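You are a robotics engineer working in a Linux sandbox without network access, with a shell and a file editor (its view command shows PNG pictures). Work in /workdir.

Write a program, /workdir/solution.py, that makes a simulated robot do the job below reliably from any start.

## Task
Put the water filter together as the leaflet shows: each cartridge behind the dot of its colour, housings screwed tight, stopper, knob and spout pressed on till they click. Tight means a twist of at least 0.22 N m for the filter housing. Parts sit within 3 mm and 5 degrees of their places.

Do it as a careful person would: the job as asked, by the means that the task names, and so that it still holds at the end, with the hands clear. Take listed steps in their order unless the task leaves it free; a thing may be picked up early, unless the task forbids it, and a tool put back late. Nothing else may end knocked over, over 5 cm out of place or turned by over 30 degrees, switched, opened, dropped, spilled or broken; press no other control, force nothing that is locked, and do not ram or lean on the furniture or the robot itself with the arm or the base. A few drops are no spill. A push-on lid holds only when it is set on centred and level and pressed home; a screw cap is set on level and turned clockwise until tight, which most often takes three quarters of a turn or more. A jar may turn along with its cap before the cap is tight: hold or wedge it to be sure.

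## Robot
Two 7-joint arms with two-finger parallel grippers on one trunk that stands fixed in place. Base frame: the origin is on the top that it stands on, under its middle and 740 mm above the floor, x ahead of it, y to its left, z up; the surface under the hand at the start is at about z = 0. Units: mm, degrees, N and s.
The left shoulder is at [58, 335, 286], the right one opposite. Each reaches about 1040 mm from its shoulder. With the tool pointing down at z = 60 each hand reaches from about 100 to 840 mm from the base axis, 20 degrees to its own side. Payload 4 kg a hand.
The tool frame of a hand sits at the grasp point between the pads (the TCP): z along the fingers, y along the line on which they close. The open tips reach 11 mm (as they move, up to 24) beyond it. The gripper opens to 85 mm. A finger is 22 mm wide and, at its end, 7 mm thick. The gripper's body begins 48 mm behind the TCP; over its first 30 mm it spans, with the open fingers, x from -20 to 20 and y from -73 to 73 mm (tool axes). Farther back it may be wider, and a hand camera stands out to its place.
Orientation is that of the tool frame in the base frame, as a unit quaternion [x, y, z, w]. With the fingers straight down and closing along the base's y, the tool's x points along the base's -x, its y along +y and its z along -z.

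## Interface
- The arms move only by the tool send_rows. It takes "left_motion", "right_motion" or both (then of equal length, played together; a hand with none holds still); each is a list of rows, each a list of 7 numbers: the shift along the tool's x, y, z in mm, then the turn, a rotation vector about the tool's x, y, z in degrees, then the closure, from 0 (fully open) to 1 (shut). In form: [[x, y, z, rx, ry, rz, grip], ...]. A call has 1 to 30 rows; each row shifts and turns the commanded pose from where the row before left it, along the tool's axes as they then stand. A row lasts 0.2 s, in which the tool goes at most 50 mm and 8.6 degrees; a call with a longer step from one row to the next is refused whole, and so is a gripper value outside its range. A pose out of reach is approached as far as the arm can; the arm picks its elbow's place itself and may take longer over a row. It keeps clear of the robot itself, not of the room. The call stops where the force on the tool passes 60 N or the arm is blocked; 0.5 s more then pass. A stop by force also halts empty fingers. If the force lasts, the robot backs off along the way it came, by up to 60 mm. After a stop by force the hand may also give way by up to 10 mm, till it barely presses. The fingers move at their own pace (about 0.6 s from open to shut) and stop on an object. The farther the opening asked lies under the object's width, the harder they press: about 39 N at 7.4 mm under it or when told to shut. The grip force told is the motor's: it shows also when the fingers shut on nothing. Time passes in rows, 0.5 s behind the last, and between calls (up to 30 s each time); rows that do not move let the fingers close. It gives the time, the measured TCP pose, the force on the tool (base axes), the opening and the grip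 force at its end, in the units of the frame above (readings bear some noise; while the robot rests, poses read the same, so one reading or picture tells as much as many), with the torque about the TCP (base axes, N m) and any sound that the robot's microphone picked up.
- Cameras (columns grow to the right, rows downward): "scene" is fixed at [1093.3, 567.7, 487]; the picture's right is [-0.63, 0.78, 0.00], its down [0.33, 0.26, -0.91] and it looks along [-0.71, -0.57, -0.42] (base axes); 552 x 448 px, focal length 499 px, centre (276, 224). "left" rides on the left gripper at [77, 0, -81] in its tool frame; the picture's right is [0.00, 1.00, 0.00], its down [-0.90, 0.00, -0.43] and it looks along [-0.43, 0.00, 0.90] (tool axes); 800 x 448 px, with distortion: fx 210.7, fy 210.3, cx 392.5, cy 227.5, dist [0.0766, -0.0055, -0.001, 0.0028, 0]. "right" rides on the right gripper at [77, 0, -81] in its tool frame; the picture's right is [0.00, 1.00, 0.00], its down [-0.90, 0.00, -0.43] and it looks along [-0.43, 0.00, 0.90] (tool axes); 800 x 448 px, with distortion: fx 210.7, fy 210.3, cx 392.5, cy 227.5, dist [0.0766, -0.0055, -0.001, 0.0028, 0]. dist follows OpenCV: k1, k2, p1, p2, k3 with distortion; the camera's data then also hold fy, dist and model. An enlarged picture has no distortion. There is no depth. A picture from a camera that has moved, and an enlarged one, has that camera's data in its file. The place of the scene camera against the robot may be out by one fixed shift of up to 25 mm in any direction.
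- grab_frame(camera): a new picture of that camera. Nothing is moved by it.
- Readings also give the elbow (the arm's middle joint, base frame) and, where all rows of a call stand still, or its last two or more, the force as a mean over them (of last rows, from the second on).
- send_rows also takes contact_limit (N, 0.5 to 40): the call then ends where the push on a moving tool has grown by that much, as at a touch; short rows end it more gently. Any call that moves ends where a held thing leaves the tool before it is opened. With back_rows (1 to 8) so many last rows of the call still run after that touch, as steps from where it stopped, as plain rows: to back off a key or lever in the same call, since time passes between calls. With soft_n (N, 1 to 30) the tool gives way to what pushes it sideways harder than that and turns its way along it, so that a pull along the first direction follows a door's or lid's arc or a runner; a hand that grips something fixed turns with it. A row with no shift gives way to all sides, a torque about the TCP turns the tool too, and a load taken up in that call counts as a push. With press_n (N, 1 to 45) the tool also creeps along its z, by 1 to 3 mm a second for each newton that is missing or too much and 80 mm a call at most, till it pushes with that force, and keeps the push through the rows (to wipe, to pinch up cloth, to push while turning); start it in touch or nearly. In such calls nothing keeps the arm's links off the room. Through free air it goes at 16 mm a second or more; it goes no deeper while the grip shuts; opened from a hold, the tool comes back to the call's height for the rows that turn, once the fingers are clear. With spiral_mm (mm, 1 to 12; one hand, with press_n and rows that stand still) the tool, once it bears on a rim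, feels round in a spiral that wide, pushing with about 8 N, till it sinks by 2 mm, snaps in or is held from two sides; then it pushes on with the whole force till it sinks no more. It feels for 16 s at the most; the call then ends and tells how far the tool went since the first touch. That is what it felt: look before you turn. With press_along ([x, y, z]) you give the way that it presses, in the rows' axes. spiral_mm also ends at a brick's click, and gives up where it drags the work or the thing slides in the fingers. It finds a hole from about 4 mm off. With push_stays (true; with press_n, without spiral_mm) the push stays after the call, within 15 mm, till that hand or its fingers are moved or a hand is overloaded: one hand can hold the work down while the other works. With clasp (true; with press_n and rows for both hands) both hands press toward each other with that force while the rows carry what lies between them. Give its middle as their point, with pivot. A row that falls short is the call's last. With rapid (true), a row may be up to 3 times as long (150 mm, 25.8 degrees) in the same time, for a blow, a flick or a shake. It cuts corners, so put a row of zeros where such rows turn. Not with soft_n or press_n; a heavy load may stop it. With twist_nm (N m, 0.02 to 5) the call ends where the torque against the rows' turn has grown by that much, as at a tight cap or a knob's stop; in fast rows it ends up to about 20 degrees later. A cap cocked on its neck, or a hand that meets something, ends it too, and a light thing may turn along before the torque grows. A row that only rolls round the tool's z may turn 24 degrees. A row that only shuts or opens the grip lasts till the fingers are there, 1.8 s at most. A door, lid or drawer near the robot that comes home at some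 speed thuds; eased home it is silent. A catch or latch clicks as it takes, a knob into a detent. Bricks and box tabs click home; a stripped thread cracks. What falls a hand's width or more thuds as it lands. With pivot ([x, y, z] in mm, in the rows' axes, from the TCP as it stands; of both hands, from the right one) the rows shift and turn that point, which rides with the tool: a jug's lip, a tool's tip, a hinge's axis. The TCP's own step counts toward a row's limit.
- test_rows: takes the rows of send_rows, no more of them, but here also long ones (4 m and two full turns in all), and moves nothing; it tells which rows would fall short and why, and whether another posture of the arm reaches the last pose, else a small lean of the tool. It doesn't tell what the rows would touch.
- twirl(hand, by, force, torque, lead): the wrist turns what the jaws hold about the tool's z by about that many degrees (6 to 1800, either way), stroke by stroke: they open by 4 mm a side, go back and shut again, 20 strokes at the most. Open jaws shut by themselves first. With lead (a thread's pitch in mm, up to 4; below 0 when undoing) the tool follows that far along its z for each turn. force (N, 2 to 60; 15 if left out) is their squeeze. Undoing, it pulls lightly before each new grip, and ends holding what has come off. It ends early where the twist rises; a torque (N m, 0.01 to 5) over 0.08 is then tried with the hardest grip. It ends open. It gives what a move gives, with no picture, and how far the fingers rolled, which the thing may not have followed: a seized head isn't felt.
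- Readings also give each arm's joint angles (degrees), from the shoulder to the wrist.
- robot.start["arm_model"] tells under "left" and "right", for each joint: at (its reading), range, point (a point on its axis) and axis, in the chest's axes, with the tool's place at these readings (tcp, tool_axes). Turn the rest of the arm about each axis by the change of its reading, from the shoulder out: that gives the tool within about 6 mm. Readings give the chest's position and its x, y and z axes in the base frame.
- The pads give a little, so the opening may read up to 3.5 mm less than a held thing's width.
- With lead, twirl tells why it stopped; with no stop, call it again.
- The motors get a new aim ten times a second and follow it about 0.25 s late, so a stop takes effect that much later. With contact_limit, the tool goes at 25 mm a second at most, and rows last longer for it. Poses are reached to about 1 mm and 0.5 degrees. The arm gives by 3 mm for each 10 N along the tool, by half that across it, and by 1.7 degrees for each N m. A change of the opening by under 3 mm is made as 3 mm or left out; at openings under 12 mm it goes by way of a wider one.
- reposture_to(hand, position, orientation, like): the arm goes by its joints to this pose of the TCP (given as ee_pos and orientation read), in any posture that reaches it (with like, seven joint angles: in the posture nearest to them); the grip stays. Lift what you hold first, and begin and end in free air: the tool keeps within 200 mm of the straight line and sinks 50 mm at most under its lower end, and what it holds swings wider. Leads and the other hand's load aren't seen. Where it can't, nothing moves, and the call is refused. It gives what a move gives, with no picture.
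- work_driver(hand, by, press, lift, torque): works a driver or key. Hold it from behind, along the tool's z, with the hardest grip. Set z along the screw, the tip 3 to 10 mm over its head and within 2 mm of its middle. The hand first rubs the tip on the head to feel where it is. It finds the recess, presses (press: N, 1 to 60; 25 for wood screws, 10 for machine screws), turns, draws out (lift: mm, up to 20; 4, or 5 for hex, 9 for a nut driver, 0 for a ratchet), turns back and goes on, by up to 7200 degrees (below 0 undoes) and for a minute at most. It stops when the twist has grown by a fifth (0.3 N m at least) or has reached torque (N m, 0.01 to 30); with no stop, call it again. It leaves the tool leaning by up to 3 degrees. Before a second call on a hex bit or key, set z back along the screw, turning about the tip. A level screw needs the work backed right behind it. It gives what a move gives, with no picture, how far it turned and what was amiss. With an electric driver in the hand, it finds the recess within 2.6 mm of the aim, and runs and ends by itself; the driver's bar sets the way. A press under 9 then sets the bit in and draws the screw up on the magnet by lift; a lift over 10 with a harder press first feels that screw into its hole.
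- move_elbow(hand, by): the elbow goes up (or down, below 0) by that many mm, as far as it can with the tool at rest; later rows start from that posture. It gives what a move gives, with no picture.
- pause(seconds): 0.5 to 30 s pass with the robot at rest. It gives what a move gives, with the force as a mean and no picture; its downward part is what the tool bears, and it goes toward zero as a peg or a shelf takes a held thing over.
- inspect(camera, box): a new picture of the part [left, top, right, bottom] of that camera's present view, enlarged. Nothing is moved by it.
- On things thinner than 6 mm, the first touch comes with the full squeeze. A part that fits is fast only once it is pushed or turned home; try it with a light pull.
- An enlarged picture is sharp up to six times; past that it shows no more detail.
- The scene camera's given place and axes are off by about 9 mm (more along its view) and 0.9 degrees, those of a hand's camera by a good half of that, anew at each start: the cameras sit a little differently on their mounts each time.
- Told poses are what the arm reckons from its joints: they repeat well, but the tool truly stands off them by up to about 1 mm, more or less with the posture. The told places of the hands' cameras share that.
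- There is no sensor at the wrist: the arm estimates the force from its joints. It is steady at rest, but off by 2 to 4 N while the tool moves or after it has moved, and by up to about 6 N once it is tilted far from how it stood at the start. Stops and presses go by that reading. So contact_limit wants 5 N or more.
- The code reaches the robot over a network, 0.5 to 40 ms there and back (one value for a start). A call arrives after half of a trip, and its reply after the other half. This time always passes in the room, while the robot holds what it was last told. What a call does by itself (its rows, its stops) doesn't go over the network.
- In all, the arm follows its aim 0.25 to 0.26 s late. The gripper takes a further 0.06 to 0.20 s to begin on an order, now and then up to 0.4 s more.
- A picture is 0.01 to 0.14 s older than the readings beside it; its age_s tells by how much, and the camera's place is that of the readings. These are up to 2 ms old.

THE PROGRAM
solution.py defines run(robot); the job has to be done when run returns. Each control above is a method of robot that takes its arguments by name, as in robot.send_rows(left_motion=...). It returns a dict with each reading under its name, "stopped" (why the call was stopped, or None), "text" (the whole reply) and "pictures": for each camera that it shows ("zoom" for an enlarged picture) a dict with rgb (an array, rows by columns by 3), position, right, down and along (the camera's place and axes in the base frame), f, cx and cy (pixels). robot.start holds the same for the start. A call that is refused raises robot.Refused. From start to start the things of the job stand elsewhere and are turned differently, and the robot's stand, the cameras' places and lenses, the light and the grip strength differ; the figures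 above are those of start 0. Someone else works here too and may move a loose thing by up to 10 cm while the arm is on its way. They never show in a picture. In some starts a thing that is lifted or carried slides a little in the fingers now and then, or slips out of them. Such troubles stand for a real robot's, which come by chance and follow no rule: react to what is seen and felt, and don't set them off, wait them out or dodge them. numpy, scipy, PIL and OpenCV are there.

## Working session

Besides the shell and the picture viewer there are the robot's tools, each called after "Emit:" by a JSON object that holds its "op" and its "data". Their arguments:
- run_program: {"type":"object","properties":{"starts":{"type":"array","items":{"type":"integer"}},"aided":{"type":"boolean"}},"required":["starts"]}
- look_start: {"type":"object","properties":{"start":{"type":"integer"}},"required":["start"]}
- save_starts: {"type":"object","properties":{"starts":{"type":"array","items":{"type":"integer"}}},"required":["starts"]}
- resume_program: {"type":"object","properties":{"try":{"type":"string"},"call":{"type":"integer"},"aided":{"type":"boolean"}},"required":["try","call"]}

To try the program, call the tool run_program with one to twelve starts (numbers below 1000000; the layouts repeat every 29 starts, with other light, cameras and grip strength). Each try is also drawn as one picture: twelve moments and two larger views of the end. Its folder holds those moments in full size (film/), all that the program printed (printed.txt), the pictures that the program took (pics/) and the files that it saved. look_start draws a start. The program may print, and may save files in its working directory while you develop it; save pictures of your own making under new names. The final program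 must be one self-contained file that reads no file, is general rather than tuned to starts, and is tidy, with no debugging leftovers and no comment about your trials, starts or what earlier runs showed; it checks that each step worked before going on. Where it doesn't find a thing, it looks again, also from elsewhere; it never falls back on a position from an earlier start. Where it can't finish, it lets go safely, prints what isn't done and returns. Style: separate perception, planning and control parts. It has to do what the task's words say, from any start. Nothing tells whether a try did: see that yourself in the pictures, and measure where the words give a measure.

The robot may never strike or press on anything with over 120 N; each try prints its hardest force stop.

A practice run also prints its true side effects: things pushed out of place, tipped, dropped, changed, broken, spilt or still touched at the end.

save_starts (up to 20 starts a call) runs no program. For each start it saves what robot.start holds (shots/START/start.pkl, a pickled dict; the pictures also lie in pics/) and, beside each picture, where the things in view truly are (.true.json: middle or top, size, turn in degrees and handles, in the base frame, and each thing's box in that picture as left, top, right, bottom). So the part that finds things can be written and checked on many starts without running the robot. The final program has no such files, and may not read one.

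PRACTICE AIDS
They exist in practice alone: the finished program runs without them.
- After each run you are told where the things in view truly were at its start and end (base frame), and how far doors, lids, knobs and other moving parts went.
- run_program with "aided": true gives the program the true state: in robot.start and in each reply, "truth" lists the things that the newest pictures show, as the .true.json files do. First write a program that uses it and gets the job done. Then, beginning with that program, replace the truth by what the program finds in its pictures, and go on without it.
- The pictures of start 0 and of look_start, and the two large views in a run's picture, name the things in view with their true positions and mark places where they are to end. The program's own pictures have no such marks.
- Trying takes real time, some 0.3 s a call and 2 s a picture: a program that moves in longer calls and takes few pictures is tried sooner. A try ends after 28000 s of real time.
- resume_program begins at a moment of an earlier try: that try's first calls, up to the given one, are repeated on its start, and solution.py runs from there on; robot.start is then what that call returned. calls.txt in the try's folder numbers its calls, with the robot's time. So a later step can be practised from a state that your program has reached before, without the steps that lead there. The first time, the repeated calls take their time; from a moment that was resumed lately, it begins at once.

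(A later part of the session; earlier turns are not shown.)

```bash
        stopped = self.rig.line(self.hand, target, stride, **options)
        self.check_hold()
        if stopped and "contact_limit" not in options:
            raise Trouble(stopped)
        return stopped

    def lose(self, thing, point, why):
        thing.pose, self.last_seen[thing] = None, point
        raise Trouble(f"the {thing.kind.name} {why}")

    def check_hold(self):
        hold = self.hold
        if hold and self.rig.width(self.hand) < max(hold.grip.width - 8, 3):
            self.hold = None
            self.lose(hold.thing, self.tool.p, "slipped out of the fingers")

    def back_off(self):
        """Takes the empty hand into free air."""
        tool, spheres = self.tool, hand_spheres(self.rig.width(self.hand))
        planner = self.planner()
        if planner.hand_clearance([tool], spheres)[0] < FREE_AIR:
            way = planner.way_out(tool, spheres, [-tool.z, EZ], 30)
            self.move(tool.shifted(way[0] if way else -70 * tool.z), 5, contact_limit=20)

    def reach_for(self, thing, pick):
        """Brings the open fingers about a thing, looking from afar and from near; returns the tool's aim."""
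        rig, hand, grip = self.rig, self.hand, pick.grip
        thing.pose = pick.source
        rig.set_opening(hand, grip.opening)
        self.travel(pick.posture)
        rig.rest(hand)
        views, planned = [], pick.source @ grip.pose
        if self.scene.review([rig.wide_view(hand)], thing):
            raise Trouble("something has been moved")
        for back in (pick.approach, np.zeros(3)):
            before = thing.middle
            views.append(self.study(thing, views))
            if views[-1] is None:
                self.lose(thing, before, "is not where it was")
            aim = thing.pose @ grip.pose
            if aim.gap(planned)[0] > (7 if back.any() else 4):
                raise Trouble(f"the {thing.kind.name} is a little off where it was")
            planned = aim
            if back.any():
                self.move(aim.shifted(back))
            early = aim.backed(2) if thing.kind is RING else aim
            if self.move(early, 4, contact_limit=TOUCH) and self.tool.gap(early)[0] > 2.5:
                self.back_off()
                self.lose(thing, before, "was met by the fingers too early")
        return aim

    def take(self, thing, pick):
        """Grips a thing."""
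        rig, hand, grip = self.rig, self.hand, pick.grip
        aim = self.reach_for(thing, pick)
        if thing.kind is RING:
            self.move(aim.raised(-2.5), 1, contact_limit=6)
            self.move(self.tool.raised(0.6))
        rig.set_opening(hand, 0)
        rig.rest(hand)
        if abs(rig.width(hand) - grip.width + 0.5) > 3.5:
            rig.set_opening(hand, grip.opening)
            self.lose(thing, thing.middle, "is not between the fingers as it should be")
        residual = (self.tool.inv() @ aim).p * [1, 0, thing.kind is not RING]
        self.hold = Hold(thing, grip, grip.pose.inv().shifted(residual), thing.pose)

    def lift(self, pick):
        """Lifts the held thing clear; tells whether it came, which a part that is fast does not."""
        start = self.tool
        if self.move(start.shifted(unit(pick.lift) * 14), 1.5, contact_limit=TOUCH):
            self.move(start)
            return False
        self.move(start.shifted(pick.lift), 20)
        return True

    def study_hold(self):
        """Measures how the held thing lies in the hand, since it may have slid."""
        hold, tool, kind = self.hold, self.tool, self.hold.thing.kind
        prior = tool @ hold.pose
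        view = self.rig.close_view(self.hand, prior.apply(kind.hull), 16)
        spread = np.array([1.0, 0.3, 3.0, 0.4, 1.5, 0.5] if hold.grip.upright else [3.0, 0.3, 3.0, 0.5, 3.0, 0.5])
        if kind is RING:
            spread = np.array([1.0, 0.7, 0.7, 2.0, 3.0, 0.0])
        fits = [fit(kind, [view], prior, spread * wider, tool.R, coarse=2.0 * wider ** 0.5, fine=0.25)
                for wider in (1, 3)]
        pose, quality = fits[fits[1][1] > fits[0][1] + 0.08]
        if quality > PRESENT:
            hold.pose = tool.inv() @ pose

    def carry(self, targets):
        """Brings the held thing over the easiest of the targets."""
        hold, kind = self.hold, self.hold.thing.kind
        planner = self.planner(without=hold.thing)
        placement = plan_placement(planner, self.scene.thing_solids(hold.thing), kind, hold.grip, targets, planner.now)
        if placement is None:
            raise Trouble(f"no way to set the {kind.name} down there")
        try:
            self.travel(placement.posture, laden(kind, hold.pose, hold.grip.width), hold.thing)
        finally:
            self.check_hold()
        self.move((placement.target @ hold.pose.inv()).shifted(placement.hover))
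        return placement

    def lower(self, placement, first_touch):
        """Lowers the held thing till it bears on something, feeling for the opening if it stops on a rim.

        `first_touch` tells how far above its target it may first meet anything.
        """
        hold, rig = self.hold, self.rig
        for _ in range(3):
            self.study_hold()
            aim = placement.target @ hold.pose.inv()

            def height():
                return self.tool.p[2] - aim.p[2]

            self.move(aim.shifted(placement.hover))
            self.move(aim.raised(min(first_touch + 18, placement.hover[2])), 15)
            if hold.thing.kind is RING:
                self.move(aim, 2, contact_limit=TOUCH)
            else:
                self.move(aim.raised(-5), 2.5, contact_limit=TOUCH)
            if first_touch > 5 and 1.5 < height() < 20:
                rig.push(self.hand, 10, soft_n=3)
            if first_touch > 5 and 3.2 < height() < 20:
                rig.push(self.hand, 10, spiral_mm=5)
            self.check_hold()
            if height() < (3.2 if first_touch > 5 else 8):
                return
            self.move(self.tool.raised(placement.hover[2] - height()), 15)
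        raise Trouble(f"the {hold.thing.kind.name} does not go down into its place")

    def let_go(self, pose, retreat):
        """Releases the held thing, which is at a pose, and draws back."""
        hold, self.hold = self.hold, None
        hold.thing.pose = pose
        if self.rig.width(self.hand) < hold.grip.width + 6:
            self.rig.set_opening(self.hand, hold.grip.width + 9)
        start = self.tool
        self.move(start.shifted(unit(retreat) * 12), 4)
        self.move(start.shifted(retreat), 20)

    def set_down(self, targets):
        placement = self.carry(targets)
        self.lower(placement, 0)
        self.let_go(placement.target, placement.retreat)

    def press_home(self):
        """Pushes down ever harder; tells whether something clicked."""
        before = self.rig.clicks
        for force in PRESS_FORCES:
            self.rig.push(self.hand, force, soft_n=3)
            if self.rig.clicks > before:
                return True
        return False

    def press_from_above(self, thing, seat):
        """Presses a loose part home with the shut fingertips; tells whether it clicked."""
        top = seat.loose.apply(EZ * (thing.kind.hull[:, 2].max() + fingertip(0)))
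        planner = self.planner(without=thing)
        tools = [Pose(top, R) for R in [tool_down(yaw) for yaw in range(0, 360, 15)]]
        options = [(planner.posture([tool.raised(50), tool]), tool) for tool, room
                   in zip(tools, planner.hand_clearance(tools, hand_spheres(0))) if room > 8]
        options = [(*found, tool) for found, tool in options if found]
        if not options:
            raise Trouble(f"no way to press on the {thing.kind.name}")
        _, posture, tool = min(options, key=lambda option: option[0])
        self.rig.set_opening(self.hand, 0)
        self.travel(posture)
        self.move(tool.raised(10), 20)
        before = self.rig.clicks
        self.move(tool.raised(-4), 2, contact_limit=TOUCH)
        clicked = self.rig.clicks > before or self.press_home()
        self.move(tool.raised(70), 15)
        self.rig.set_opening(self.hand, FULL_OPENING)
        return clicked

    def screw_tight(self):
        """Turns the held housing till the twist is high enough; tells whether it got there."""
        rig, hand = self.rig, self.hand
        for by in (1000, 400):
            stopped = rig.twirl(hand, by=by, force=40, torque=TIGHT, lead=THREAD_PITCH)
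            if stopped:
                break
        roll = rig.joints()[hand][6]
        rig.roll(hand, (roll.clip(-140, 140) - roll) * rig.arms[hand].signs[6])
        return "torque" in str(stopped)

    def put_away(self):
        """Sets whatever the hand holds down safely and takes the hand into free air."""
        if self.hold:
            hold, scene = self.hold, self.scene
            way = self.planner(without=hold.thing).way_out(
                self.tool, laden(hold.thing.kind, hold.pose, hold.grip.width), [EZ], 0)
            self.move(self.tool.shifted(way[0] if way else EZ * 100), 3, contact_limit=15)
            spots = [Pose(spot) @ resting(hold.thing.kind, hold.source.R) for spot in spare_spots(scene, hold.thing, self.tool.p)]
            for targets in [[hold.source]] + [[pose.turned(turn(EZ, yaw), pose.p) for yaw in range(0, 360, 30)]
                                              for pose in spots]:
                try:
                    if self.hold:
                        self.set_down(targets)
                except Trouble as trouble:
                    print("Could not put it there:", trouble)
        if self.hold:
            self.move(self.tool.raised(-self.tool.p[2]), 3, contact_limit=TOUCH)
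            self.let_go(self.tool @ self.hold.pose, -70 * self.tool.z)
        self.back_off()
E
cat > src/50_job.py <<'E'


# ======================================================================
# The job
# ======================================================================

ATTEMPTS = 7
ARM_CHANGE = 9.0


class Assembler(Fitter):
    """Fills the base's seats in the leaflet's order."""

    def __init__(self, robot):
        super().__init__(robot)
        self.steps = []

    def plan(self, thing, options, goals):
        planners = {hand: (self.planner(hand, thing), ARM_CHANGE * (hand != self.hand))
                    for hand in (self.hand, other_hand(self.hand))}
        return plan_transfer(planners, self.scene.thing_solids(thing), thing, options, goals)

    def plan_mounting(self, thing, seat):
        """A transfer to the seat; a housing is only ever turned from above, so it is only taken so."""
        kind = thing.kind
        upright = [grip for grip in GRIPS[kind] if grip.upright]
        if kind is SPOUT:
            return (self.plan(thing, upright, [[seat.loose]])
                    or not seat.holds(thing) and self.plan(thing, GRIPS[kind], [[seat.loose], spins(seat.loose)]))
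        return self.plan(thing, upright if kind is HOUSING else GRIPS[kind], [spins(seat.loose)])

    def plan_regrip(self, thing):
        """A transfer to a spare spot, from where a thing can be taken in a better way."""
        kind = thing.kind
        spots = spare_spots(self.scene, thing, thing.middle * [1, 1, 0])
        stands = [] if kind in (STOPPER, SPOUT) else [[Pose(spot) @ rest for rest in spins(Pose(np.zeros(3)))]
                                                      for spot in spots]
        plan = self.plan(thing, GRIPS[kind], stands)
        lying = [[Pose(spot) @ pose for rest in fallen(kind)[:-1:3] for pose in lookalikes(kind, rest)[::12]]
                 for spot in spots]
        return plan or self.plan(thing, GRIPS[kind], lying)

    def candidates(self, seat):
        """The loose things that can fill a seat, the handiest first."""
        things = [thing for thing in self.scene.of_kind(seat.kind) if not thing.mounted]
        for thing in things:
            if not thing.pose:
                self.seek(thing, self.last_seen.get(thing, self.scene.base.p))
        return sorted(things, key=lambda thing: np.linalg.norm(thing.middle - seat.home.p)
                      + 1000 * (abs(thing.pose.z[2]) < 0.9))

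    def fill(self, seat):
        """Mounts a part on a seat, by way of a regrip or two where it lies badly."""
        for _ in range(3):
            things = self.candidates(seat)
            for thing in things:
                plan = self.plan_mounting(thing, seat)
                if plan and (self.mount(thing, seat, *plan) or seat.part):
                    return
                if plan:
                    break
            else:
                self.regrip(things)

    def regrip(self, things):
        for thing in things:
            plan = self.plan_regrip(thing)
            if plan:
                hand, pick, targets = plan
                self.use(hand)
                self.take(thing, pick)
                if not self.lift(pick):
                    self.let_go(thing.pose, pick.approach)
                    raise Trouble(f"the {thing.kind.name} is caught on something")
                return self.set_down(targets)
        raise Trouble(f"no way to take the {things[0].kind.name}")

    def mount(self, thing, seat, hand, pick, targets):
        """Brings a thing to its seat and fastens it; returns False where it has to be gripped anew for that."""
        kind, seated = thing.kind, seat.holds(thing)
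        self.use(hand)
        self.take(thing, pick)
        clicks = self.rig.clicks
        if self.lift(pick):
            placement = self.carry(targets)
            self.lower(placement, seat.mouth.p[2] - seat.loose.p[2])
            pose, retreat, fast = placement.target, placement.retreat, self.rig.clicks > clicks
        elif seated:
            pose, retreat, fast = thing.pose, pick.approach, True
        else:
            self.let_go(thing.pose, pick.approach)
            raise Trouble(f"the {kind.name} is caught on something")
        if kind is HOUSING:
            fast = self.screw_tight()
        elif kind is SPOUT and pick.grip.upright:
            fast = fast or self.press_home()
        self.let_go(pose, retreat)
        if kind is SPOUT and not pick.grip.upright:
            return False
        if kind in (KNOB, STOPPER):
            fast = fast or self.press_from_above(thing, seat)
        if not self.sits_home(thing, seat):
            self.lose(thing, seat.home.p, "does not sit in its place")
        if not fast and kind in (KNOB, STOPPER, HOUSING, SPOUT):
            raise Trouble(f"the {kind.name} is not fast yet")
        thing.pose, thing.mounted, seat.part = seat.home, True, thing
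        return True

    def audit(self):
        """Checks that the rings and cartridges, which are not fastened, still sit where no housing covers them."""
        seats = [seat for step in self.steps[1:3] for seat, cover in zip(step, self.steps[3])
                 if seat.part and not cover.part]
        if seats and self.go_look(self.viewpoints(self.hand, self.scene.base.apply([-25, 15, DECK]), 330)):
            for seat in seats:
                if not self.sits_home(seat.part, seat):
                    print(f"The {seat.name} has left its place.")
                    self.last_seen[seat.part] = seat.home.p
                    seat.part.pose, seat.part.mounted, seat.part = None, False, None

    def open_seats(self):
        """The empty seats of the first step that has any."""
        return next(filter(None, ([seat for seat in step if not seat.part] for step in self.steps)), [])

    def assemble(self):
        dots = self.get_to_know()
        self.steps = leaflet_steps(self.scene.base, dots)
        while self.open_seats():
            seats = self.open_seats()
            seat = min(seats, key=lambda seat: seat.attempts)
            if seat.attempts >= ATTEMPTS:
                raise Trouble(f"gave up on the {seat.name}")
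            seat.attempts += 1
            try:
                self.fill(seat)
            except Trouble as trouble:
                print(f"{seat.name}: {trouble}")
                self.put_away()
            if len(seats) == 1 and seat.kind not in (KNOB, STOPPER):
                self.audit()

    def leave(self):
        """Lets go of everything and takes the hands clear."""
        if self.hand:
            self.put_away()
            self.park()


def run(robot):
    assembler = Assembler(robot)
    for stage in (assembler.assemble, assembler.leave):
        try:
            stage()
        except Trouble as trouble:
            print("Stopped:", trouble)
    undone = [seat.name for step in assembler.steps for seat in step if not seat.part]
    if not assembler.steps:
        print("Not done: nothing is mounted.")
    else:
        print("Not done: " + ", ".join(undone) + "." if undone else "The filter is put together.")
E
cat > dev/log.py <<'E'

# ---- development logging (never part of the final file) ----
import time as _time, pickle as _pickle, traceback as _tb, builtins as _bi
np.set_printoptions(precision=1,suppress=True,linewidth=200)
_LOG=open('log.txt','w');_T0=_time.process_time();_ST={'n':0,'pic':0,'truth':[],'depth':0,'fit':0}
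def log(*a): _bi.print(*a,file=_LOG,flush=True)
def print(*a): log('PRINT',*a);_bi.print(*[str(x)[:150] for x in a])
_NAMES={'tap knob':KNOB,'drain stopper':STOPPER,'sealing ring':RING,'filter housing':HOUSING,'filter spout':SPOUT,'small block':BLOCK,'ribbed board':BOARD,'filter leaflet':LEAFLET,**{c+' cartridge':k for c,k in CARTRIDGES.items()}}
class _Spy:
    def __init__(s,robot): s._r=robot;s.start=robot.start;s.Refused=robot.Refused
    def __getattr__(s,name):
        def call(**a):
            _ST['n']+=1
            try: r=getattr(s._r,name)(**a)
            except s.Refused as e: log('   REFUSED',name,str(e)[:200]);raise
            if name in('inspect','grab_frame'):
                _ST['truth']=r.get('truth',[]);return r
            h=a.get('hand') or ('left' if 'left_motion' in a else 'right')
            extra={k[:70]:v for k,v in r.items() if k not in('pictures','text','truth','time','stopped') and not k.startswith(('left_','right_','chest','stopped in','stops so')) and 'joints allow' not in k}
            opts={k:v for k,v in a.items() if k not in('hand','left_motion','right_motion','position','orientation','like','press_along')}
            log(f"    #{_ST['n']} {r['time']:.0f}s {name[:4]} {h[0]} {r[h+'_ee_pos']} F{r[h+'_contact_force']} w{r[h+'_gripper_width']}",opts or '',(r['stopped'] or '').replace('the force on the tool changed by as much as was asked','TOUCH').split('; the commanded')[0][:200],str(extra)[:300] if extra else '',
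                ('dq %.0f'%np.abs(np.array(r[h+'_joint angles'])-a['like']).max()) if 'like' in a and np.abs(np.array(r[h+'_joint angles'])-a['like']).max()>4 else '')
            return r
        return call
def keep(name,view,**more):
    png=cv2.imencode('.png',view.rgb[...,::-1].clip(0,255).astype(np.uint8))[1];mask=cv2.imencode('.png',(view.free>.5).astype(np.uint8))[1]
    _pickle.dump(dict(png=png,mask=mask,hand=view.hand,told=(view.told.p,view.told.R),pose=(view.pose.p,view.pose.R),focal=view.focal,centre=view.centre,dist=view.dist,**more),open(name+'.pkl','wb'))
def _centre(kind,pose):
    if kind is LEAFLET: return pose.apply([0,96.5,133])
    h=kind.hull;return pose.apply((h.min(0)+h.max(0))/2)
def _err(kind,pose):
    T=[t for t in _ST['truth'] if _NAMES.get(t['name']) is kind]
    if not T: return ''
    t=min(T,key=lambda t:np.linalg.norm(_centre(kind,pose)-t['centre']))
    return f"err{_centre(kind,pose)-t['centre']} tilt {angle_between(pose.z,EZ):.0f}/{t['tilt']}"+(f" yaw {heading(pose.R[:,0]):.0f}/{t['yaw']}" if kind is SPOUT else '')
_fit=fit
def fit(kind,views,prior,spread,axes,hiders=(),start=None,coarse=2.0,fine=0.0):
    pose,q=_fit(kind,views,prior,spread,axes,hiders,start,coarse,fine)
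    if fine:
        _ST['fit']+=1;n=f"fit{_ST['fit']:03d}"
        log(f"   {n} {kind.name} v{len(views)} q{q:.2f} d{(pose.apply(kind.middle)-prior.apply(kind.middle))@axes} r{rotvec(pose.R@prior.R.T)@axes}",_err(kind,pose))
        keep(n,views[-1],kind=kind.name,prior=(prior.p,prior.R),result=(pose.p,pose.R),spread=spread,axes=axes,q=q,truth=_ST['truth'])
    return pose,q
def _trace(cls,name,show=lambda r:''):
    f=getattr(cls,name)
    def g(s,*a,**k):
        t=_time.process_time();log(' '*_ST['depth']+'>',name,*[x.name if isinstance(x,(Seat,Kind)) else x.kind.name if isinstance(x,Thing) else x for x in a if isinstance(x,(Seat,Thing,str,Kind))]);_ST['depth']+=1
        try: r=f(s,*a,**k)
        finally: _ST['depth']-=1
        if show(r) or _time.process_time()-t>4: log(' '*_ST['depth']+'<',name,show(r),'cpu %.0f'%(_time.process_time()-t))
        return r
    setattr(cls,name,g)
def _showplan(r):
    if not r: return 'none'
    h,p,t=r;return f"{h} cost {p.cost:.0f} gripcost {p.grip.cost:.0f} z{p.grip.pose.z.round(2).tolist()} open {p.grip.opening} in{p.approach} lift{p.lift} q{p.posture.round()} to {t[0].p}"
for _n in('fill','regrip','take','carry','lower','let_go','put_away','seek','audit','screw_tight','calibrate','look_everywhere','back_off'): _trace(Assembler,_n)
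for _n in('sits_home','press_from_above','press_home','lift','get_to_know'): _trace(Assembler,_n,str)
_trace(Assembler,'plan',_showplan)
_find=Scene.find
def _find2(s,kind,views,area,least=LIKELY):
    t=_time.process_time();miss=[x for x in s.of_kind(kind) if not x.pose];r=_find(s,kind,views,area,least)
    if miss: log('   find',kind.name,[(round(x.quality,2),_centre(kind,x.pose).round().tolist(),round(angle_between(x.pose.z,EZ))) if x.pose else None for x in miss],'cpu %.0f'%(_time.process_time()-t))
    if miss and s.views is not views:
        _ST['pic']+=1
        for i,v in enumerate(views): keep(f"seek{_ST['pic']}_{i}",v,kind=kind.name,area=area,truth=_ST['truth'],things=[(x.kind.name,(x.pose.p,x.pose.R) if x.pose and x not in miss else None) for x in s.things])
    return r
Scene.find=_find2
_gtk=Assembler.get_to_know
def _gtk2(s):
    r=_gtk(s);b=s.scene.base
    log('base',b.p,heading(b.R[:,0]),{h:(o.p,rotvec(o.R)) for h,o in s.rig.offsets.items()},{h:g.round(2).tolist() for h,g in s.rig.gains.items()})
    for i,v in enumerate(s.scene.views): keep(f'wide{i}',v)
    _pickle.dump(dict(base=(b.p,b.R),things=[(x.kind.name,(x.pose.p,x.pose.R) if x.pose else None) for x in s.scene.things],joints=s.rig.joints(),hand=s.hand,start={k:v for k,v in s.rig.robot.start.items() if k!='pictures'}),open('world.pkl','wb'))
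    if SURVEY_ONLY: raise Trouble('survey only')
    return r
Assembler.get_to_know=_gtk2
_sm=sight_marks
def sight_marks(*a):
    r=_sm(*a);log('   marks',len(r));return r
_run=run
def run(robot):
    try: _run(_Spy(robot))
    except Exception: log(_tb.format_exc());raise
    finally: log('END cpu %.0f'%(_time.process_time()-_T0))
SURVEY_ONLY=False
E
cat > dev/b.sh <<'E'
cd /workdir; cat src/[0-9]*.py dev/log.py > solution.py; [ -n "$1" ] && echo "$1" >> solution.py; python3 -c "import ast;ast.parse(open('solution.py').read())"
E
sh dev/b.sh; python3 - <<'E'
import sys;sys.path.insert(0,'/workdir/dev')
import time;t=time.time()
from lib import *
print(time.time()-t,{k.name:len(v) for k,v in GRIPS.items()},{k.name:len(k.skin) for k in GRIPS})
E
```

```text
0.595759391784668 {'knob': 14, 'stopper': 14, 'ring': 4, 'white cartridge': 24, 'black cartridge': 24, 'orange cartridge': 24, 'housing': 32, 'spout': 188} {'knob': 30, 'stopper': 34, 'ring': 24, 'white cartridge': 45, 'black cartridge': 45, 'orange cartridge': 45, 'housing': 95, 'spout': 120}
```

Emit:
{"op": "run_program", "data": {"starts": [60,63,68], "aided": true}}

```text
start 60: the program ran to its end; ended at 467 s after 302 calls; force stops 0; side effects: none; picture: runs/013_start60/film.png
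truly, at the start (base frame, mm): sealing ring middle [731.0, 142.0, 19.0], turned 160.0 degrees; white cartridge middle [737.0, 19.0, 44.0], turned 142.0 degrees; sealing ring middle [658.0, 169.0, 19.0], turned 160.0 degrees; black cartridge middle [740.0, -94.0, 44.0], turned -162.0 degrees; sealing ring middle [584.0, 196.0, 19.0], turned 160.0 degrees; orange cartridge middle [893.0, -47.0, 44.0], turned 1.0 degrees; filter housing middle [256.0, 45.0, 62.0], turned 177.0 degrees; filter housing middle [265.0, -92.0, 62.0], turned -167.0 degrees; filter housing middle [139.0, -56.0, 27.0], turned -78.0 degrees; filter spout middle [352.0, 163.0, 73.0], turned -142.0 degrees; drain stopper middle [420.0, 217.0, 25.0], turned -142.0 degrees; tap knob middle [495.0, 133.0, 11.0], turned 170.0 degrees; filter leaflet middle [448.0, -263.0, 133.0], turned -179.0 degrees; small block middle [393.0, 196.0, 11.0], turned -142.0 degrees
truly, at the end (base frame, mm): sealing ring middle [753.0, 136.0, 19.0], turned 162.0 degrees; white cartridge middle [737.0, 19.0, 44.0], turned 142.0 degrees; sealing ring middle [676.0, 158.0, 19.0], turned 155.0 degrees; black cartridge middle [740.0, -94.0, 44.0], turned -162.0 degrees; sealing ring middle [606.0, 182.0, 19.0], turned 148.0 degrees; orange cartridge middle [893.0, -47.0, 44.0], turned 1.0 degrees; filter housing middle [256.0, 45.0, 62.0], turned 177.0 degrees; filter housing middle [265.0, -92.0, 62.0], turned -167.0 degrees; filter housing middle [139.0, -56.0, 27.0], turned -78.0 degrees; filter spout middle [351.0, 163.0, 73.0], turned -142.0 degrees; drain stopper middle [570.0, 8.0, 34.0], turned -172.0 degrees; tap knob middle [365.0, 1.0, 41.0], turned 171.0 degrees
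ring behind the white dot: the ring is not between the fingers as it should be
ring behind the black dot: the ring is not between the fingers as it should be
ring behind the orange dot: the ring is not between the fingers as it should be
ring behind the white dot: the ring is not between the fingers as it should be
ring behind the black dot: the ring is not between the fingers as it should be
ring behind the orange dot: the ring is not between the fingers as it should be
ring behind the white dot: the ring is not between the fingers as it should be
ring behind the black dot: the ring is a little off where it was
ring behind the orange dot: the ring is not between the fingers as it should be
ring behind the white dot: no way to take the ring
ring behind the black dot: no way to take the ring
ring behind the orange dot: no way to take the ring
ring behind the white dot: no way to take the ring
ring behind the black dot: no way to take the ring
ring behind the orange dot: no way to take the ring
ring behind the white dot: no way to take the ring
ring behind the black dot: no way to take the ring
ring behind the orange dot: no way to take the ring
ring behind the white dot: no way to take the ring
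ring behind the black dot: no way to take the ring
ring behind the orange dot: no way to take the ring
Stopped: gave up on the ring behind the white dot
Not done: ring behind the white dot, ring behind the black dot, ring behind the orange dot, white cartridge, black cartridge, orange cartridge, housin

start 63: the program ran to its end; ended at 255 s after 144 calls; force stops 0; side effects: none; picture: runs/013_start63/film.png
truly, at the start (base frame, mm): sealing ring middle [185.0, 353.0, 19.0], turned -91.0 degrees; white cartridge middle [279.0, 323.0, 44.0], turned -88.0 degrees; sealing ring middle [183.0, 275.0, 19.0], turned -91.0 degrees; black cartridge middle [355.0, 338.0, 44.0], turned 167.0 degrees; sealing ring middle [181.0, 197.0, 19.0], turned -91.0 degrees; orange cartridge middle [406.0, 394.0, 44.0], turned -10.0 degrees; filter housing middle [224.0, -179.0, 62.0], turned -67.0 degrees; filter housing middle [365.0, -139.0, 27.0], turned -128.0 degrees; filter housing middle [322.0, -291.0, 27.0], turned 97.0 degrees; filter spout middle [105.0, -72.0, 73.0], turned -113.0 degrees; drain stopper middle [139.0, 8.0, 25.0], turned -113.0 degrees; tap knob middle [221.0, 70.0, 11.0], turned 122.0 degrees; filter leaflet middle [545.0, -20.0, 133.0], turned -89.0 degrees; small block middle [126.0, -24.0, 11.0], turned -113.0 degrees; ribbed board middle [183.0, 275.0, 9.0], turned -91.0 degrees
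truly, at the end (base frame, mm): sealing ring middle [185.0, 353.0, 19.0], turned -91.0 degrees; white cartridge middle [279.0, 323.0, 44.0], turned -88.0 degrees; sealing ring middle [183.0, 275.0, 19.0], turned -91.0 degrees; black cartridge middle [355.0, 338.0, 44.0], turned 167.0 degrees; sealing ring middle [350.0, 214.0, 32.0], turned -105.0 degrees; orange cartridge middle [406.0, 394.0, 44.0], turned -10.0 degrees; filter housing middle [224.0, -179.0, 62.0], turned -67.0 degrees; filter housing middle [365.0, -139.0, 27.0], turned -128.0 degrees; filter housing middle [322.0, -291.0, 27.0], turned 97.0 degrees; filter spout middle [105.0, -72.0, 73.0], turned -113.0 degrees; drain stopper middle [292.0, 170.0, 34.0], turned -98.0 degrees; tap knob middle [299.0, -35.0, 41.0], turned 107.0 degrees
ring behind the black dot: no way to take the ring
ring behind the orange dot: no way to take the ring
ring behind the black dot: no way to take the ring
ring behind the orange dot: no way to take the ring
ring behind the black dot: no way to take the ring
ring behind the orange dot: no way to take the ring
ring behind the black dot: no way to take the ring
ring behind the orange dot: no way to take the ring
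ring behind the black dot: no way to take the ring
ring behind the orange dot: no way to take the ring
ring behind the black dot: no way to take the ring
ring behind the orange dot: no way to take the ring
ring behind the black dot: no way to take the ring
ring behind the orange dot: no way to take the ring
Stopped: gave up on the ring behind the black dot
Not done: ring behind the black dot, ring behind the orange dot, white cartridge, black cartridge, orange cartridge, housing behind the white dot, hou

start 68: the program crashed; ended at 73 s after 51 calls; force stops 0; side effects: none; picture: runs/013_start68/film.png
truly, at the start (base frame, mm): sealing ring middle [714.0, 150.0, 19.0], turned -171.0 degrees; white cartridge middle [750.0, 12.0, 44.0], turned 179.0 degrees; sealing ring middle [637.0, 139.0, 19.0], turned -171.0 degrees; black cartridge middle [711.0, -66.0, 44.0], turned 155.0 degrees; sealing ring middle [560.0, 127.0, 19.0], turned -171.0 degrees; orange cartridge middle [823.0, -110.0, 44.0], turned -16.0 degrees; filter housing middle [281.0, 82.0, 62.0], turned 178.0 degrees; filter housing middle [250.0, -18.0, 62.0], turned 167.0 degrees; filter housing middle [87.0, -98.0, 27.0], turned -98.0 degrees; filter spout middle [299.0, 159.0, 11.0], turned 175.0 degrees; drain stopper middle [435.0, 157.0, 25.0], turned 178.0 degrees; tap knob middle [418.0, 80.0, 11.0], turned 88.0 degrees; filter leaflet middle [487.0, -261.0, 133.0], turned 167.0 degrees; small block middle [400.0, 158.0, 11.0], turned 178.0 degrees
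truly, at the end (base frame, mm): sealing ring middle [714.0, 150.0, 19.0], turned -171.0 degrees; white cartridge middle [750.0, 12.0, 44.0], turned 179.0 degrees; sealing ring middle [637.0, 139.0, 19.0], turned -171.0 degrees; black cartridge middle [711.0, -66.0, 44.0], turned 155.0 degrees; sealing ring middle [560.0, 127.0, 19.0], turned -171.0 degrees; orange cartridge middle [823.0, -110.0, 44.0], turned -16.0 degrees; filter housing middle [281.0, 82.0, 62.0], turned 178.0 degrees; filter housing middle [250.0, -18.0, 62.0], turned 167.0 degrees; filter housing middle [87.0, -98.0, 27.0], turned -98.0 degrees; filter spout middle [299.0, 159.0, 11.0], turned 175.0 degrees; drain stopper middle [435.0, 157.0, 25.0], turned 178.0 degrees; tap knob middle [418.0, 80.0, 11.0], turned 88.0 degrees; small block middle [400.0, 158.0, 11.0], turned 178.0 degrees
Traceback (most recent call last):
  File "solution.py", line 2062, in run
    try: _run(_Spy(robot))
         ~~~~^^^^^^^^^^^^^
  File "solution.py", line 1973, in run
    stage()
    ~~~~~^^
  File "solution.py", line 1946, in assemble
    dots = self.get_to_know()
  File "solution.py", line 2050, in _gtk2
    r=_gtk(s);b=s.scene.base
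  File "solution.py", line 2028, in g
    try: r=f(s,*a,**k)
           ~^^^^^^^^^^
  File "solution.py", line 1542, in get_to_know
    scene.survey(views)
    ~~~~~~~~~~~~^^^^^^^
  File "solution.py", line 827, in survey
    self.find(kind, views, TABLE_AREA)
    ~~~~~~~~~^^^^^^^^^^^^^^^^^^^^^^^^^
  File "solution.py", line 2041, in _find2
    t=_time.process_time();miss=[x for x in s.of_kind(kind) if not x.pose];r=_find(s,kind,views,area,least)
                                                                             ~~~~~^^^^^^^^^^^^^^^^^^^^^^^^^
  File "solution.py", line 813, in find
    poses = [pose for _, pose in search(kind, views, self.base, patch, rests, 40)
                                 ~~~~~~^^^^^^^^^^^^^^^^^^^^^^^^^^^^^^^^^^^^^^^^^^
  File "solution.py", line 621, in search
    best = scores.max(0)
ValueError: zero-size array to reduction operation maximum which has no identity
```

```bash
cd /workdir; wc -l solution.py; cut -c1-210 runs/013_start60/log.txt | head -150
```

```text
2065 solution.py
> get_to_know
    #1 3s repo r [231.5, -328.8, 469.7] F[-0.5, 0.0, 0.1] w85.0    
 > calibrate
    #2 5s repo l [415.0, 35.4, 299.0] F[-2.0, 0.5, -0.2] w85.0    
    #3 6s send l [414.8, 35.9, 299.4] F[-2.1, 0.5, -0.4] w85.0    
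   marks 5
    #6 8s repo l [514.8, 2.2, 190.8] F[-0.1, 0.8, 1.3] w85.0    
    #7 8s send l [514.5, 2.2, 191.7] F[-0.3, 0.6, 0.8] w85.0    
   marks 4
    #9 10s repo l [475.2, -10.5, 241.8] F[-0.4, 1.3, 2.4] w85.0    
    #10 12s send l [474.8, -10.0, 241.5] F[-2.4, 0.8, 0.4] w85.0    
    #11 15s repo l [457.5, 35.7, 158.8] F[-3.3, 0.6, 1.3] w85.0    
    #12 18s repo l [474.5, -10.1, 191.3] F[-0.4, 1.1, 3.2] w85.0    
    #13 19s send l [474.6, -10.1, 191.5] F[-0.6, 1.0, 3.3] w85.0    
   marks 5
    #15 21s repo l [570.4, 61.7, 299.8] F[-0.3, 1.3, 1.4] w85.0    
    #16 22s send l [570.2, 61.5, 299.9] F[-0.3, 1.4, 1.2] w85.0    
   marks 5
    #19 24s send l [570.3, 61.0, 299.5] F[-0.2, 0.9, 1.0] w85.0    
    #20 26s repo l [675.5, 129.1, 244.0] F[-1.3, -0.1, 2.9] w85.0    
    #21 27s send l [675.4, 128.9, 244.9] F[-0.9, -0.5, 2.5] w85.0    
    #23 31s repo l [273.5, 85.6, 278.9] F[1.2, 0.1, 1.2] w85.0    
    #24 31s send l [273.9, 85.4, 278.9] F[1.4, 0.1, 1.2] w85.0    
    #26 34s repo l [231.0, 329.2, 469.8] F[0.2, 0.7, 0.9] w85.0    
 > calibrate
    #27 37s repo r [340.1, -154.7, 388.1] F[-0.7, 0.4, 0.4] w85.0    
    #28 40s repo r [311.2, -46.4, 472.9] F[-0.5, 1.1, -2.1] w85.0    dq 5
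    #29 42s repo r [409.0, 4.2, 299.6] F[-1.7, 0.1, -1.3] w85.0    
    #30 42s send r [408.9, 4.1, 299.7] F[-1.9, 0.3, -1.3] w85.0    
   marks 5
    #33 44s repo r [520.7, 3.5, 191.2] F[-0.7, -0.2, -0.6] w85.0    
    #34 45s send r [520.6, 3.5, 191.2] F[-0.4, -0.3, -0.4] w85.0    
   marks 4
    #36 46s repo r [460.6, 38.2, 191.6] F[-0.9, -0.6, -0.2] w85.0    
    #37 49s send r [461.1, 38.4, 191.8] F[-0.5, -0.6, -1.5] w85.0    
    #38 49s send r [461.0, 38.1, 191.3] F[-0.5, -0.4, -1.3] w85.0    
   marks 5
    #40 51s repo r [498.1, -2.2, 315.0] F[-0.6, 1.7, -1.5] w85.0    
    #41 52s send r [497.8, -2.3, 314.7] F[-0.4, 1.7, -1.5] w85.0    
   marks 5
    #44 54s send r [498.3, -2.2, 314.5] F[0.5, -0.3, -1.7] w85.0    
    #45 56s repo r [636.2, 24.8, 247.2] F[-0.9, 0.9, 0.1] w85.0    
    #46 57s send r [635.9, 24.1, 247.4] F[-0.2, 0.4, -0.4] w85.0    
    #48 61s repo r [110.2, -7.5, 282.1] F[0.1, 0.1, -0.7] w85.0    dq 7
    #49 61s send r [110.5, -7.3, 281.6] F[0.0, -0.1, -0.7] w85.0    
   find leaflet [(np.float64(0.94), [448.0, -266.0, 137.0], 0)] cpu 2
   find block [(np.float64(0.73), [394.0, 196.0, 14.0], 0)] cpu 6
   find board [(np.float64(0.59), [658.0, 169.0, 12.0], 0)] cpu 13
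   find housing [(np.float64(0.8), [256.0, 45.0, 65.0], 0), (np.float64(0.79), [265.0, -93.0, 65.0], 0), (np.float64(0.62), [139.0, -56.0, 30.0], 92)] cpu 7
   find white cartridge [(np.float64(0.81), [737.0, 19.0, 47.0], 0)] cpu 1
   find black cartridge [(np.float64(0.88), [740.0, -95.0, 47.0], 0)] cpu 1
   find orange cartridge [(np.float64(0.84), [894.0, -48.0, 47.0], 0)] cpu 0
   find ring [(np.float64(0.7), [658.0, 169.0, 22.0], 0), (np.float64(0.64), [732.0, 142.0, 22.0], 0), (np.float64(0.63), [584.0, 197.0, 22.0], 0)] cpu 2
   find stopper [(np.float64(0.8), [421.0, 217.0, 28.0], 0)] cpu 0
   find spout [(np.float64(0.58), [353.0, 163.0, 76.0], 0)] cpu 3
   find knob [(np.float64(0.85), [495.0, 133.0, 13.0], 0)] cpu 2
< get_to_know ('white', 'black', 'orange') cpu 42
base [500.4 -35.7   2.9] 179.8513620472298 {'left': (array([4.5, 5.5, 8.1]), array([ 0.3,  0. , -0.4])), 'right': (array([ 2.4,  6.4, -4.6]), array([ 0.6, -0.2,  0.2]))} {'left': [1.0, 0.9900000095367432, 1.009
> fill knob
 > plan knob
 < plan right cost 6 gripcost 0 z[0.0, 0.0, -1.0] open 45 in[-0.  0. 70.] lift[ 0.  0. 40.] q[ 47.  55.  -0.  57.   0.  68. 118.] to [365.5   0.6  33.9] cpu 1
 > take knob
    #51 92s send r [110.6, -7.3, 281.6] F[0.0, 0.3, -0.5] w45.1    
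    #52 96s repo r [495.9, 132.2, 103.3] F[-1.6, 0.4, -2.9] w45.1    
    #53 96s send r [495.3, 132.2, 103.0] F[-1.6, 0.1, -2.4] w45.1    
   fit001 knob v1 q0.72 d[ 0.6 -0.1  0.2] r[ 0.   0.1 -0. ] err[ 0.9 -0.6  2.6] tilt 0/0
    #56 97s send r [496.2, 132.7, 103.2] F[-1.9, 0.5, -1.6] w45.1    
    #57 101s send r [495.9, 132.7, 32.9] F[-0.9, 0.2, -0.1] w45.1 {'contact_limit': 8.0}   
   fit002 knob v1 q0.76 d[ 0.4 -0.2  0.6] r[-0.1  0.  -0. ] err[ 1.3 -0.8  3.2] tilt 0/0
   fit003 knob v2 q0.74 d[-0.1 -0.   1.2] r[0.1 0.1 0. ] err[ 0.8 -0.6  3.8] tilt 0/0
    #59 102s send r [496.3, 133.1, 35.5] F[-0.7, -0.1, -0.7] w45.1 {'contact_limit': 8.0}   
    #60 103s send r [496.2, 133.0, 35.2] F[0.1, 0.0, 0.3] w28.3    
    #61 104s send r [496.2, 133.0, 35.2] F[0.2, -0.2, 0.3] w28.3    
 > lift
    #62 107s send r [496.3, 132.1, 49.5] F[-0.3, 1.0, -0.2] w28.3 {'contact_limit': 8.0}   
    #63 108s send r [495.8, 133.5, 75.1] F[-0.8, 1.2, -1.4] w28.3    
 < lift True cpu 0
 > carry
    #64 111s repo r [365.3, 0.7, 104.9] F[-0.7, 1.2, -0.9] w28.3    
    #65 112s send r [366.0, 0.2, 104.2] F[-1.6, 1.0, -1.1] w28.3    
 > lower
   fit004 knob v1 q0.73 d[-0.7 -0.6 -1. ] r[-0.2  0.5  0.1] err[ 1.3 -0.5  4.8] tilt 1/0
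   fit005 knob v1 q0.72 d[-0.7 -0.6 -0.9] r[-0.   1.   0.1] err[ 1.4 -0.6  4.7] tilt 1/0
    #67 112s send r [365.4, 2.0, 104.0] F[-0.4, -0.2, -1.9] w28.3    
    #68 113s send r [363.7, 0.9, 91.5] F[-0.5, 0.6, -0.1] w28.3    
    #69 116s send r [365.7, 1.8, 66.5] F[-2.1, -0.3, 1.3] w28.3 {'contact_limit': 8.0} stopped in row 14 (right hand): TOUCH  
    #70 117s send r [365.9, 1.7, 66.3] F[-3.9, -2.5, 11.1] w28.3 {'press_n': 10, 'soft_n': 3}   
 > let_go
    #71 119s send r [365.8, 1.6, 66.4] F[-1.9, 0.5, 0.0] w38.1    
    #72 120s send r [365.7, 1.7, 73.7] F[-1.7, 0.6, -0.7] w38.1    
    #73 121s send r [365.9, 1.8, 136.1] F[-0.6, -0.6, -1.0] w38.1    
 > press_from_above knob knob
    #74 122s send r [366.2, 2.0, 136.3] F[-0.4, -0.5, -1.5] w0.0    
    #75 123s repo r [365.5, 0.7, 130.3] F[-0.6, 1.4, -0.4] w0.0    
    #76 124s send r [365.6, 0.4, 88.9] F[-0.9, 1.0, 0.2] w0.0    
    #77 126s send r [365.0, 0.5, 76.6] F[-1.1, -0.1, 1.8] w0.0 {'contact_limit': 8.0}   
  > press_home
    #78 128s send r [365.0, 0.5, 76.3] F[-4.4, -4.1, 19.5] w0.0 {'press_n': 18, 'soft_n': 3}   
    #79 129s send r [365.0, 0.4, 76.2] F[-4.4, -3.2, 24.6] w0.0 {'press_n': 24, 'soft_n': 3}   
    #80 130s send r [364.8, -0.1, 75.3] F[-2.3, -1.9, 27.3] w0.0 {'press_n': 30, 'soft_n': 3}  {'heard': 'snap'} 
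  < press_home True cpu 0
    #81 131s send r [363.4, -1.5, 135.9] F[-2.0, 0.1, -0.2] w0.0    
    #82 132s send r [363.4, -1.6, 135.6] F[-2.1, -0.3, -0.2] w84.7    
 < press_from_above True cpu 0
 > sits_home knob knob
   fit006 knob v1 q0.67 d[0.5 0.1 1.5] r[-0.3 -0.2  0. ] err[ 0.9 -0.3  4. ] tilt 0/0
 < sits_home True cpu 0
> fill stopper
 > plan stopper
 < plan right cost 6 gripcost 0 z[0.0, 0.0, -1.0] open 33.5 in[-0.  0. 70.] lift[ 0.  0. 40.] q[ 63.  57.  17.  49. -15.  76. 115.] to [570.5   7.1  22.9] cpu 1
 > take stopper
    #84 135s send r [363.4, -1.6, 135.6] F[-2.2, -0.3, -0.3] w33.6    
    #85 138s repo r [420.8, 217.6, 124.5] F[-0.8, 0.7, -0.4] w33.6    
    #86 139s send r [420.8, 217.0, 123.9] F[-0.8, 0.0, -0.5] w33.2    
   fit007 stopper v1 q0.75 d[ 1.3 -0.6  0. ] r[0. 0. 0.] err[ 2.  -0.4  3.5] tilt 0/0
    #89 140s send r [421.7, 216.6, 124.1] F[-0.8, -0.1, -1.0] w33.6    
    #90 144s send r [421.9, 216.7, 53.2] F[-3.2, 0.9, -0.1] w33.2 {'contact_limit': 8.0}   
   fit008 stopper v1 q0.68 d[ 0.3 -0.   0.2] r[-0.  0. -0.] err[ 2.3 -0.4  3.8] tilt 0/0
   fit009 stopper v2 q0.70 d[0.1 0.  0.3] r[0. 0. 0.] err[ 2.1 -0.4  3.8] tilt 0/0
    #92 145s send r [422.0, 216.7, 54.9] F[-2.7, 1.2, -0.3] w33.6 {'contact_limit': 8.0}   
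    #93 146s send r [422.1, 216.8, 55.1] F[-2.8, 1.1, 0.0] w17.5    
    #94 147s send r [422.1, 216.7, 55.1] F[-2.7, 1.2, 0.0] w17.5    
 > lift
    #95 149s send r [421.7, 216.9, 69.4] F[-0.3, 1.2, -1.7] w17.5 {'contact_limit': 8.0}   
    #96 150s send r [423.0, 216.8, 94.8] F[0.9, -0.7, -1.4] w17.5    
 < lift True cpu 0
 > carry
    #97 152s repo r [570.1, 6.3, 103.0] F[-0.8, 0.0, -0.5] w17.5    
    #98 153s send r [571.3, 7.7, 103.3] F[-1.2, 0.5, -0.5] w17.5    
 > lower
   fit010 stopper v1 q0.59 d[ 0.4 -1.  -0.6] r[-0. -0. -0.] err[ 0.4 -0.9  3.6] tilt 0/0
   fit011 stopper v1 q0.60 d[ 0.6 -1.  -0.9] r[ 0.1 -0.5  0. ] err[ 0.3 -0.8  3.9] tilt 1/0
    #100 154s send r [571.5, 7.9, 103.1] F[-1.2, 0.3, -0.4] w17.5    
    #101 155s send r [570.7, 7.2, 91.2] F[-1.7, 0.6, -1.0] w17.5    
    #102 158s send r [571.3, 7.4, 64.4] F[0.0, 1.4, 0.7] w17.5 {'contact_limit': 8.0} stopped in row 14 (right hand): TOUCH  
 > let_go
    #103 159s send r [571.2, 7.4, 64.2] F[-0.3, 1.6, 0.0] w26.9    
    #104 160s send r [571.3, 7.6, 76.5] F[0.1, 0.3, -0.9] w26.9    
    #105 161s send r [570.6, 6.6, 133.7] F[-0.2, 1.2, -1.5] w26.9    
 > press_from_above stopper stopper
    #106 163s send r [570.6, 7.1, 133.9] F[-0.1, 0.8, -1.0] w0.0    
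    #107 164s repo r [570.9, 7.4, 127.0] F[-0.5, 1.3, -0.3] w0.0    
    #108 165s send r [569.4, 6.7, 86.3] F[1.4, -0.7, -1.2] w0.0    
    #109 166s send r [570.3, 6.6, 73.7] F[-0.8, 0.2, -0.3] w0.0 {'contact_limit': 8.0}   
  > press_home
    #110 168s send r [570.6, 6.6, 72.3] F[-6.4, -3.0, 16.6] w0.0 {'press_n': 18, 'soft_n': 3}  {'heard': 'snap'} 
  < press_home True cpu 0
    #111 169s send r [570.8, 7.4, 135.6] F[-0.2, 0.3, -0.9] w0.0    
    #112 171s send r [570.8, 7.5, 135.3] F[0.0, 0.1, -0.9] w85.0    
 < press_from_above True cpu 0
```

```bash
cd /workdir; grep -n "find\|fit0\|base\|plan\|END" runs/013_start63/log.txt | cut -c1-210 | head -44; grep  "find\|marks" runs/013_start68/log.txt | cut -c1-200
```

```text
48:   find leaflet [(np.float64(0.8), [546.0, -19.0, 135.0], 0)] cpu 2
49:   find block [(np.float64(0.85), [126.0, -25.0, 12.0], 0)] cpu 7
50:   find board [(np.float64(0.6), [182.0, 275.0, 9.0], 0)] cpu 14
51:   find housing [(np.float64(0.77), [224.0, -179.0, 63.0], 0), (np.float64(0.71), [323.0, -291.0, 28.0], 91), (np.float64(0.65), [365.0, -139.0, 29.0], 90)] cpu 6
52:   find white cartridge [(np.float64(0.75), [278.0, 323.0, 45.0], 0)] cpu 1
53:   find black cartridge [(np.float64(0.84), [354.0, 339.0, 45.0], 0)] cpu 1
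54:   find orange cartridge [(np.float64(0.95), [405.0, 395.0, 45.0], 0)] cpu 0
55:   find ring [(np.float64(0.64), [181.0, 197.0, 20.0], 0), (np.float64(0.57), [182.0, 275.0, 20.0], 0), (np.float64(0.56), [183.0, 353.0, 20.0], 0)] cpu 2
56:   find stopper [(np.float64(0.76), [138.0, 8.0, 26.0], 0)] cpu 0
57:   find spout [(np.float64(0.52), [106.0, -72.0, 74.0], 0)] cpu 3
58:   find knob [(np.float64(0.82), [220.0, 70.0, 11.0], 0)] cpu 2
60:base [334.9 100.5   0.8] -89.92130343618965 {'left': (array([ 1.5,  2.3, -8.5]), array([ 0.1,  0.4, -0.3])), 'right': (array([ 4.7, -0.7, -2.9]), array([ 0. , -0.3,  0.4]))} {'left': [1.0, 0.9900000095367432
62: > plan knob
63: < plan right cost 5 gripcost 0 z[0.0, 0.0, -1.0] open 45 in[-0.  0. 70.] lift[ 0.  0. 40.] q[100.  39.  49. 108. -37.  51. -48.] to [299.1 -34.6  31.8] cpu 1
68:   fit001 knob v1 q0.73 d[ 0.4  0.1 -0.2] r[-0. -0.  0.] err[-0.6  0.5  0.2] tilt 0/0
71:   fit002 knob v1 q0.61 d[0.1 0.1 0.3] r[ 0. -0.  0.] err[-0.4  0.6  0.5] tilt 0/0
72:   fit003 knob v2 q0.66 d[0.  0.1 0.1] r[ 0. -0.  0.] err[-0.6  0.5  0.3] tilt 0/0
85:   fit004 knob v1 q0.70 d[ 0.6  0.1 -0.9] r[-0.1 -0.8  0. ] err[0.3 0.6 1.7] tilt 1/0
86:   fit005 knob v1 q0.68 d[ 0.7  0.3 -1.1] r[ 0.  -0.4  0. ] err[0.3 0.4 1.8] tilt 0/0
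107:   fit006 knob v1 q0.80 d[-0.  -0.1  0.1] r[0.5 0.2 0. ] err[0.1 0.4 0.4] tilt 0/0
110: > plan stopper
111: < plan right cost 3 gripcost 0 z[0.0, 0.0, -1.0] open 33.5 in[ 0. -0. 70.] lift[ 0.  0. 50.] q[103.  23.  35. 121. -20.  41. -55.] to [291.8 170.4  20.8] cpu 1
116:   fit007 stopper v1 q0.70 d[ 0.7  0.5 -0.3] r[0. 0. 0.] err[0.1 0.4 0.9] tilt 0/0
119:   fit008 stopper v1 q0.70 d[ 0.  -0.  -0.1] r[0. 0. 0.] err[0.1 0.4 0.8] tilt 0/0
120:   fit009 stopper v2 q0.70 d[-0.1  0.  -0.2] r[ 0.  0. -0.] err[-0.   0.4  0.7] tilt 0/0
132:   fit010 stopper v1 q0.59 d[ 0.2  0.2 -0.3] r[ 0.1 -0.7  0. ] err[-0.7  0.2  1.1] tilt 1/0
133:   fit011 stopper v1 q0.57 d[ 0.5  0.2 -0.8] r[ 0.2 -1.1 -0.3] err[-0.4  0.3  1.5] tilt 1/0
153:   fit012 stopper v1 q0.78 d[ 0.6 -0.5 -0.3] r[ 0. -1.  0.] err[ 0.5 -0.   0. ] tilt 1/0
156: > plan ring
157: < plan right cost 9 gripcost 0 z[0.0, 0.0, -1.0] open 24 in[-0. -0. 70.] lift[ 0.  0. 40.] q[ 77.  39.  -0.  88.   0.  53. -92.] to [349.7 215.5  45.4] cpu 3
163:   fit013 ring v1 q0.76 d[-0.2 -0.1  0.1] r[ 0.  0. -0.] err[-0.5 -0.   0.9] tilt 0/0
166:   fit014 ring v1 q0.67 d[ 0.5 -0.1 -0.3] r[-0.  0. -0.] err[-0.  -0.1  0.6] tilt 0/0
167:   fit015 ring v2 q0.71 d[ 0.3 -0.1 -0.1] r[-0.  0. -0.] err[-0.2 -0.1  0.7] tilt 0/0
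183:   fit016 ring v1 q0.76 d[-1.8  1.6 -0.3] r[-0.  -1.8 -0. ] err[-0.4  0.9 -0.9] tilt 2/1
184:   fit017 ring v1 q0.76 d[-1.7  1.7 -0.6] r[ 0.1 -1.9 -0. ] err[-0.3  0.7 -0.6] tilt 2/1
193:   fit018 ring v1 q0.84 d[ 0.  -0.5 -1.2] r[ 0.2  0.3 -0. ] err[-0.3  1.1 -0.4] tilt 0/0
197: > plan ring
198: < plan none cpu 2
199: > plan ring
200: < plan none cpu 1
202:  > plan ring
203:  < plan none cpu 2
204:  > plan ring
205:  < plan none cpu 2
   marks 3
   marks 5
   marks 0
   marks 5
   marks 5
   marks 4
   marks 5
   marks 4
   find leaflet [(np.float64(0.71), [489.0, -261.0, 145.0], 0)] cpu 2
   find block [(np.float64(0.8), [399.0, 157.0, 22.0], 0)] cpu 6
   find board [(np.float64(0.55), [637.0, 139.0, 20.0], 0)] cpu 13
   find housing [(np.float64(0.76), [250.0, -20.0, 73.0], 0), (np.float64(0.71), [281.0, 81.0, 73.0], 0), (np.float64(0.53), [88.0, -99.0, 39.0], 90)] cpu 7
   find white cartridge [(np.float64(0.61), [748.0, 14.0, 55.0], 0)] cpu 1
   find black cartridge [(np.float64(0.61), [710.0, -65.0, 55.0], 0)] cpu 1
   find orange cartridge [(np.float64(0.77), [824.0, -108.0, 55.0], 0)] cpu 1
    self.find(kind, views, TABLE_AREA)
  File "solution.py", line 2041, in _find2
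    t=_time.process_time();miss=[x for x in s.of_kind(kind) if not x.pose];r=_find(s,kind,views,area,least)
  File "solution.py", line 813, in find
```

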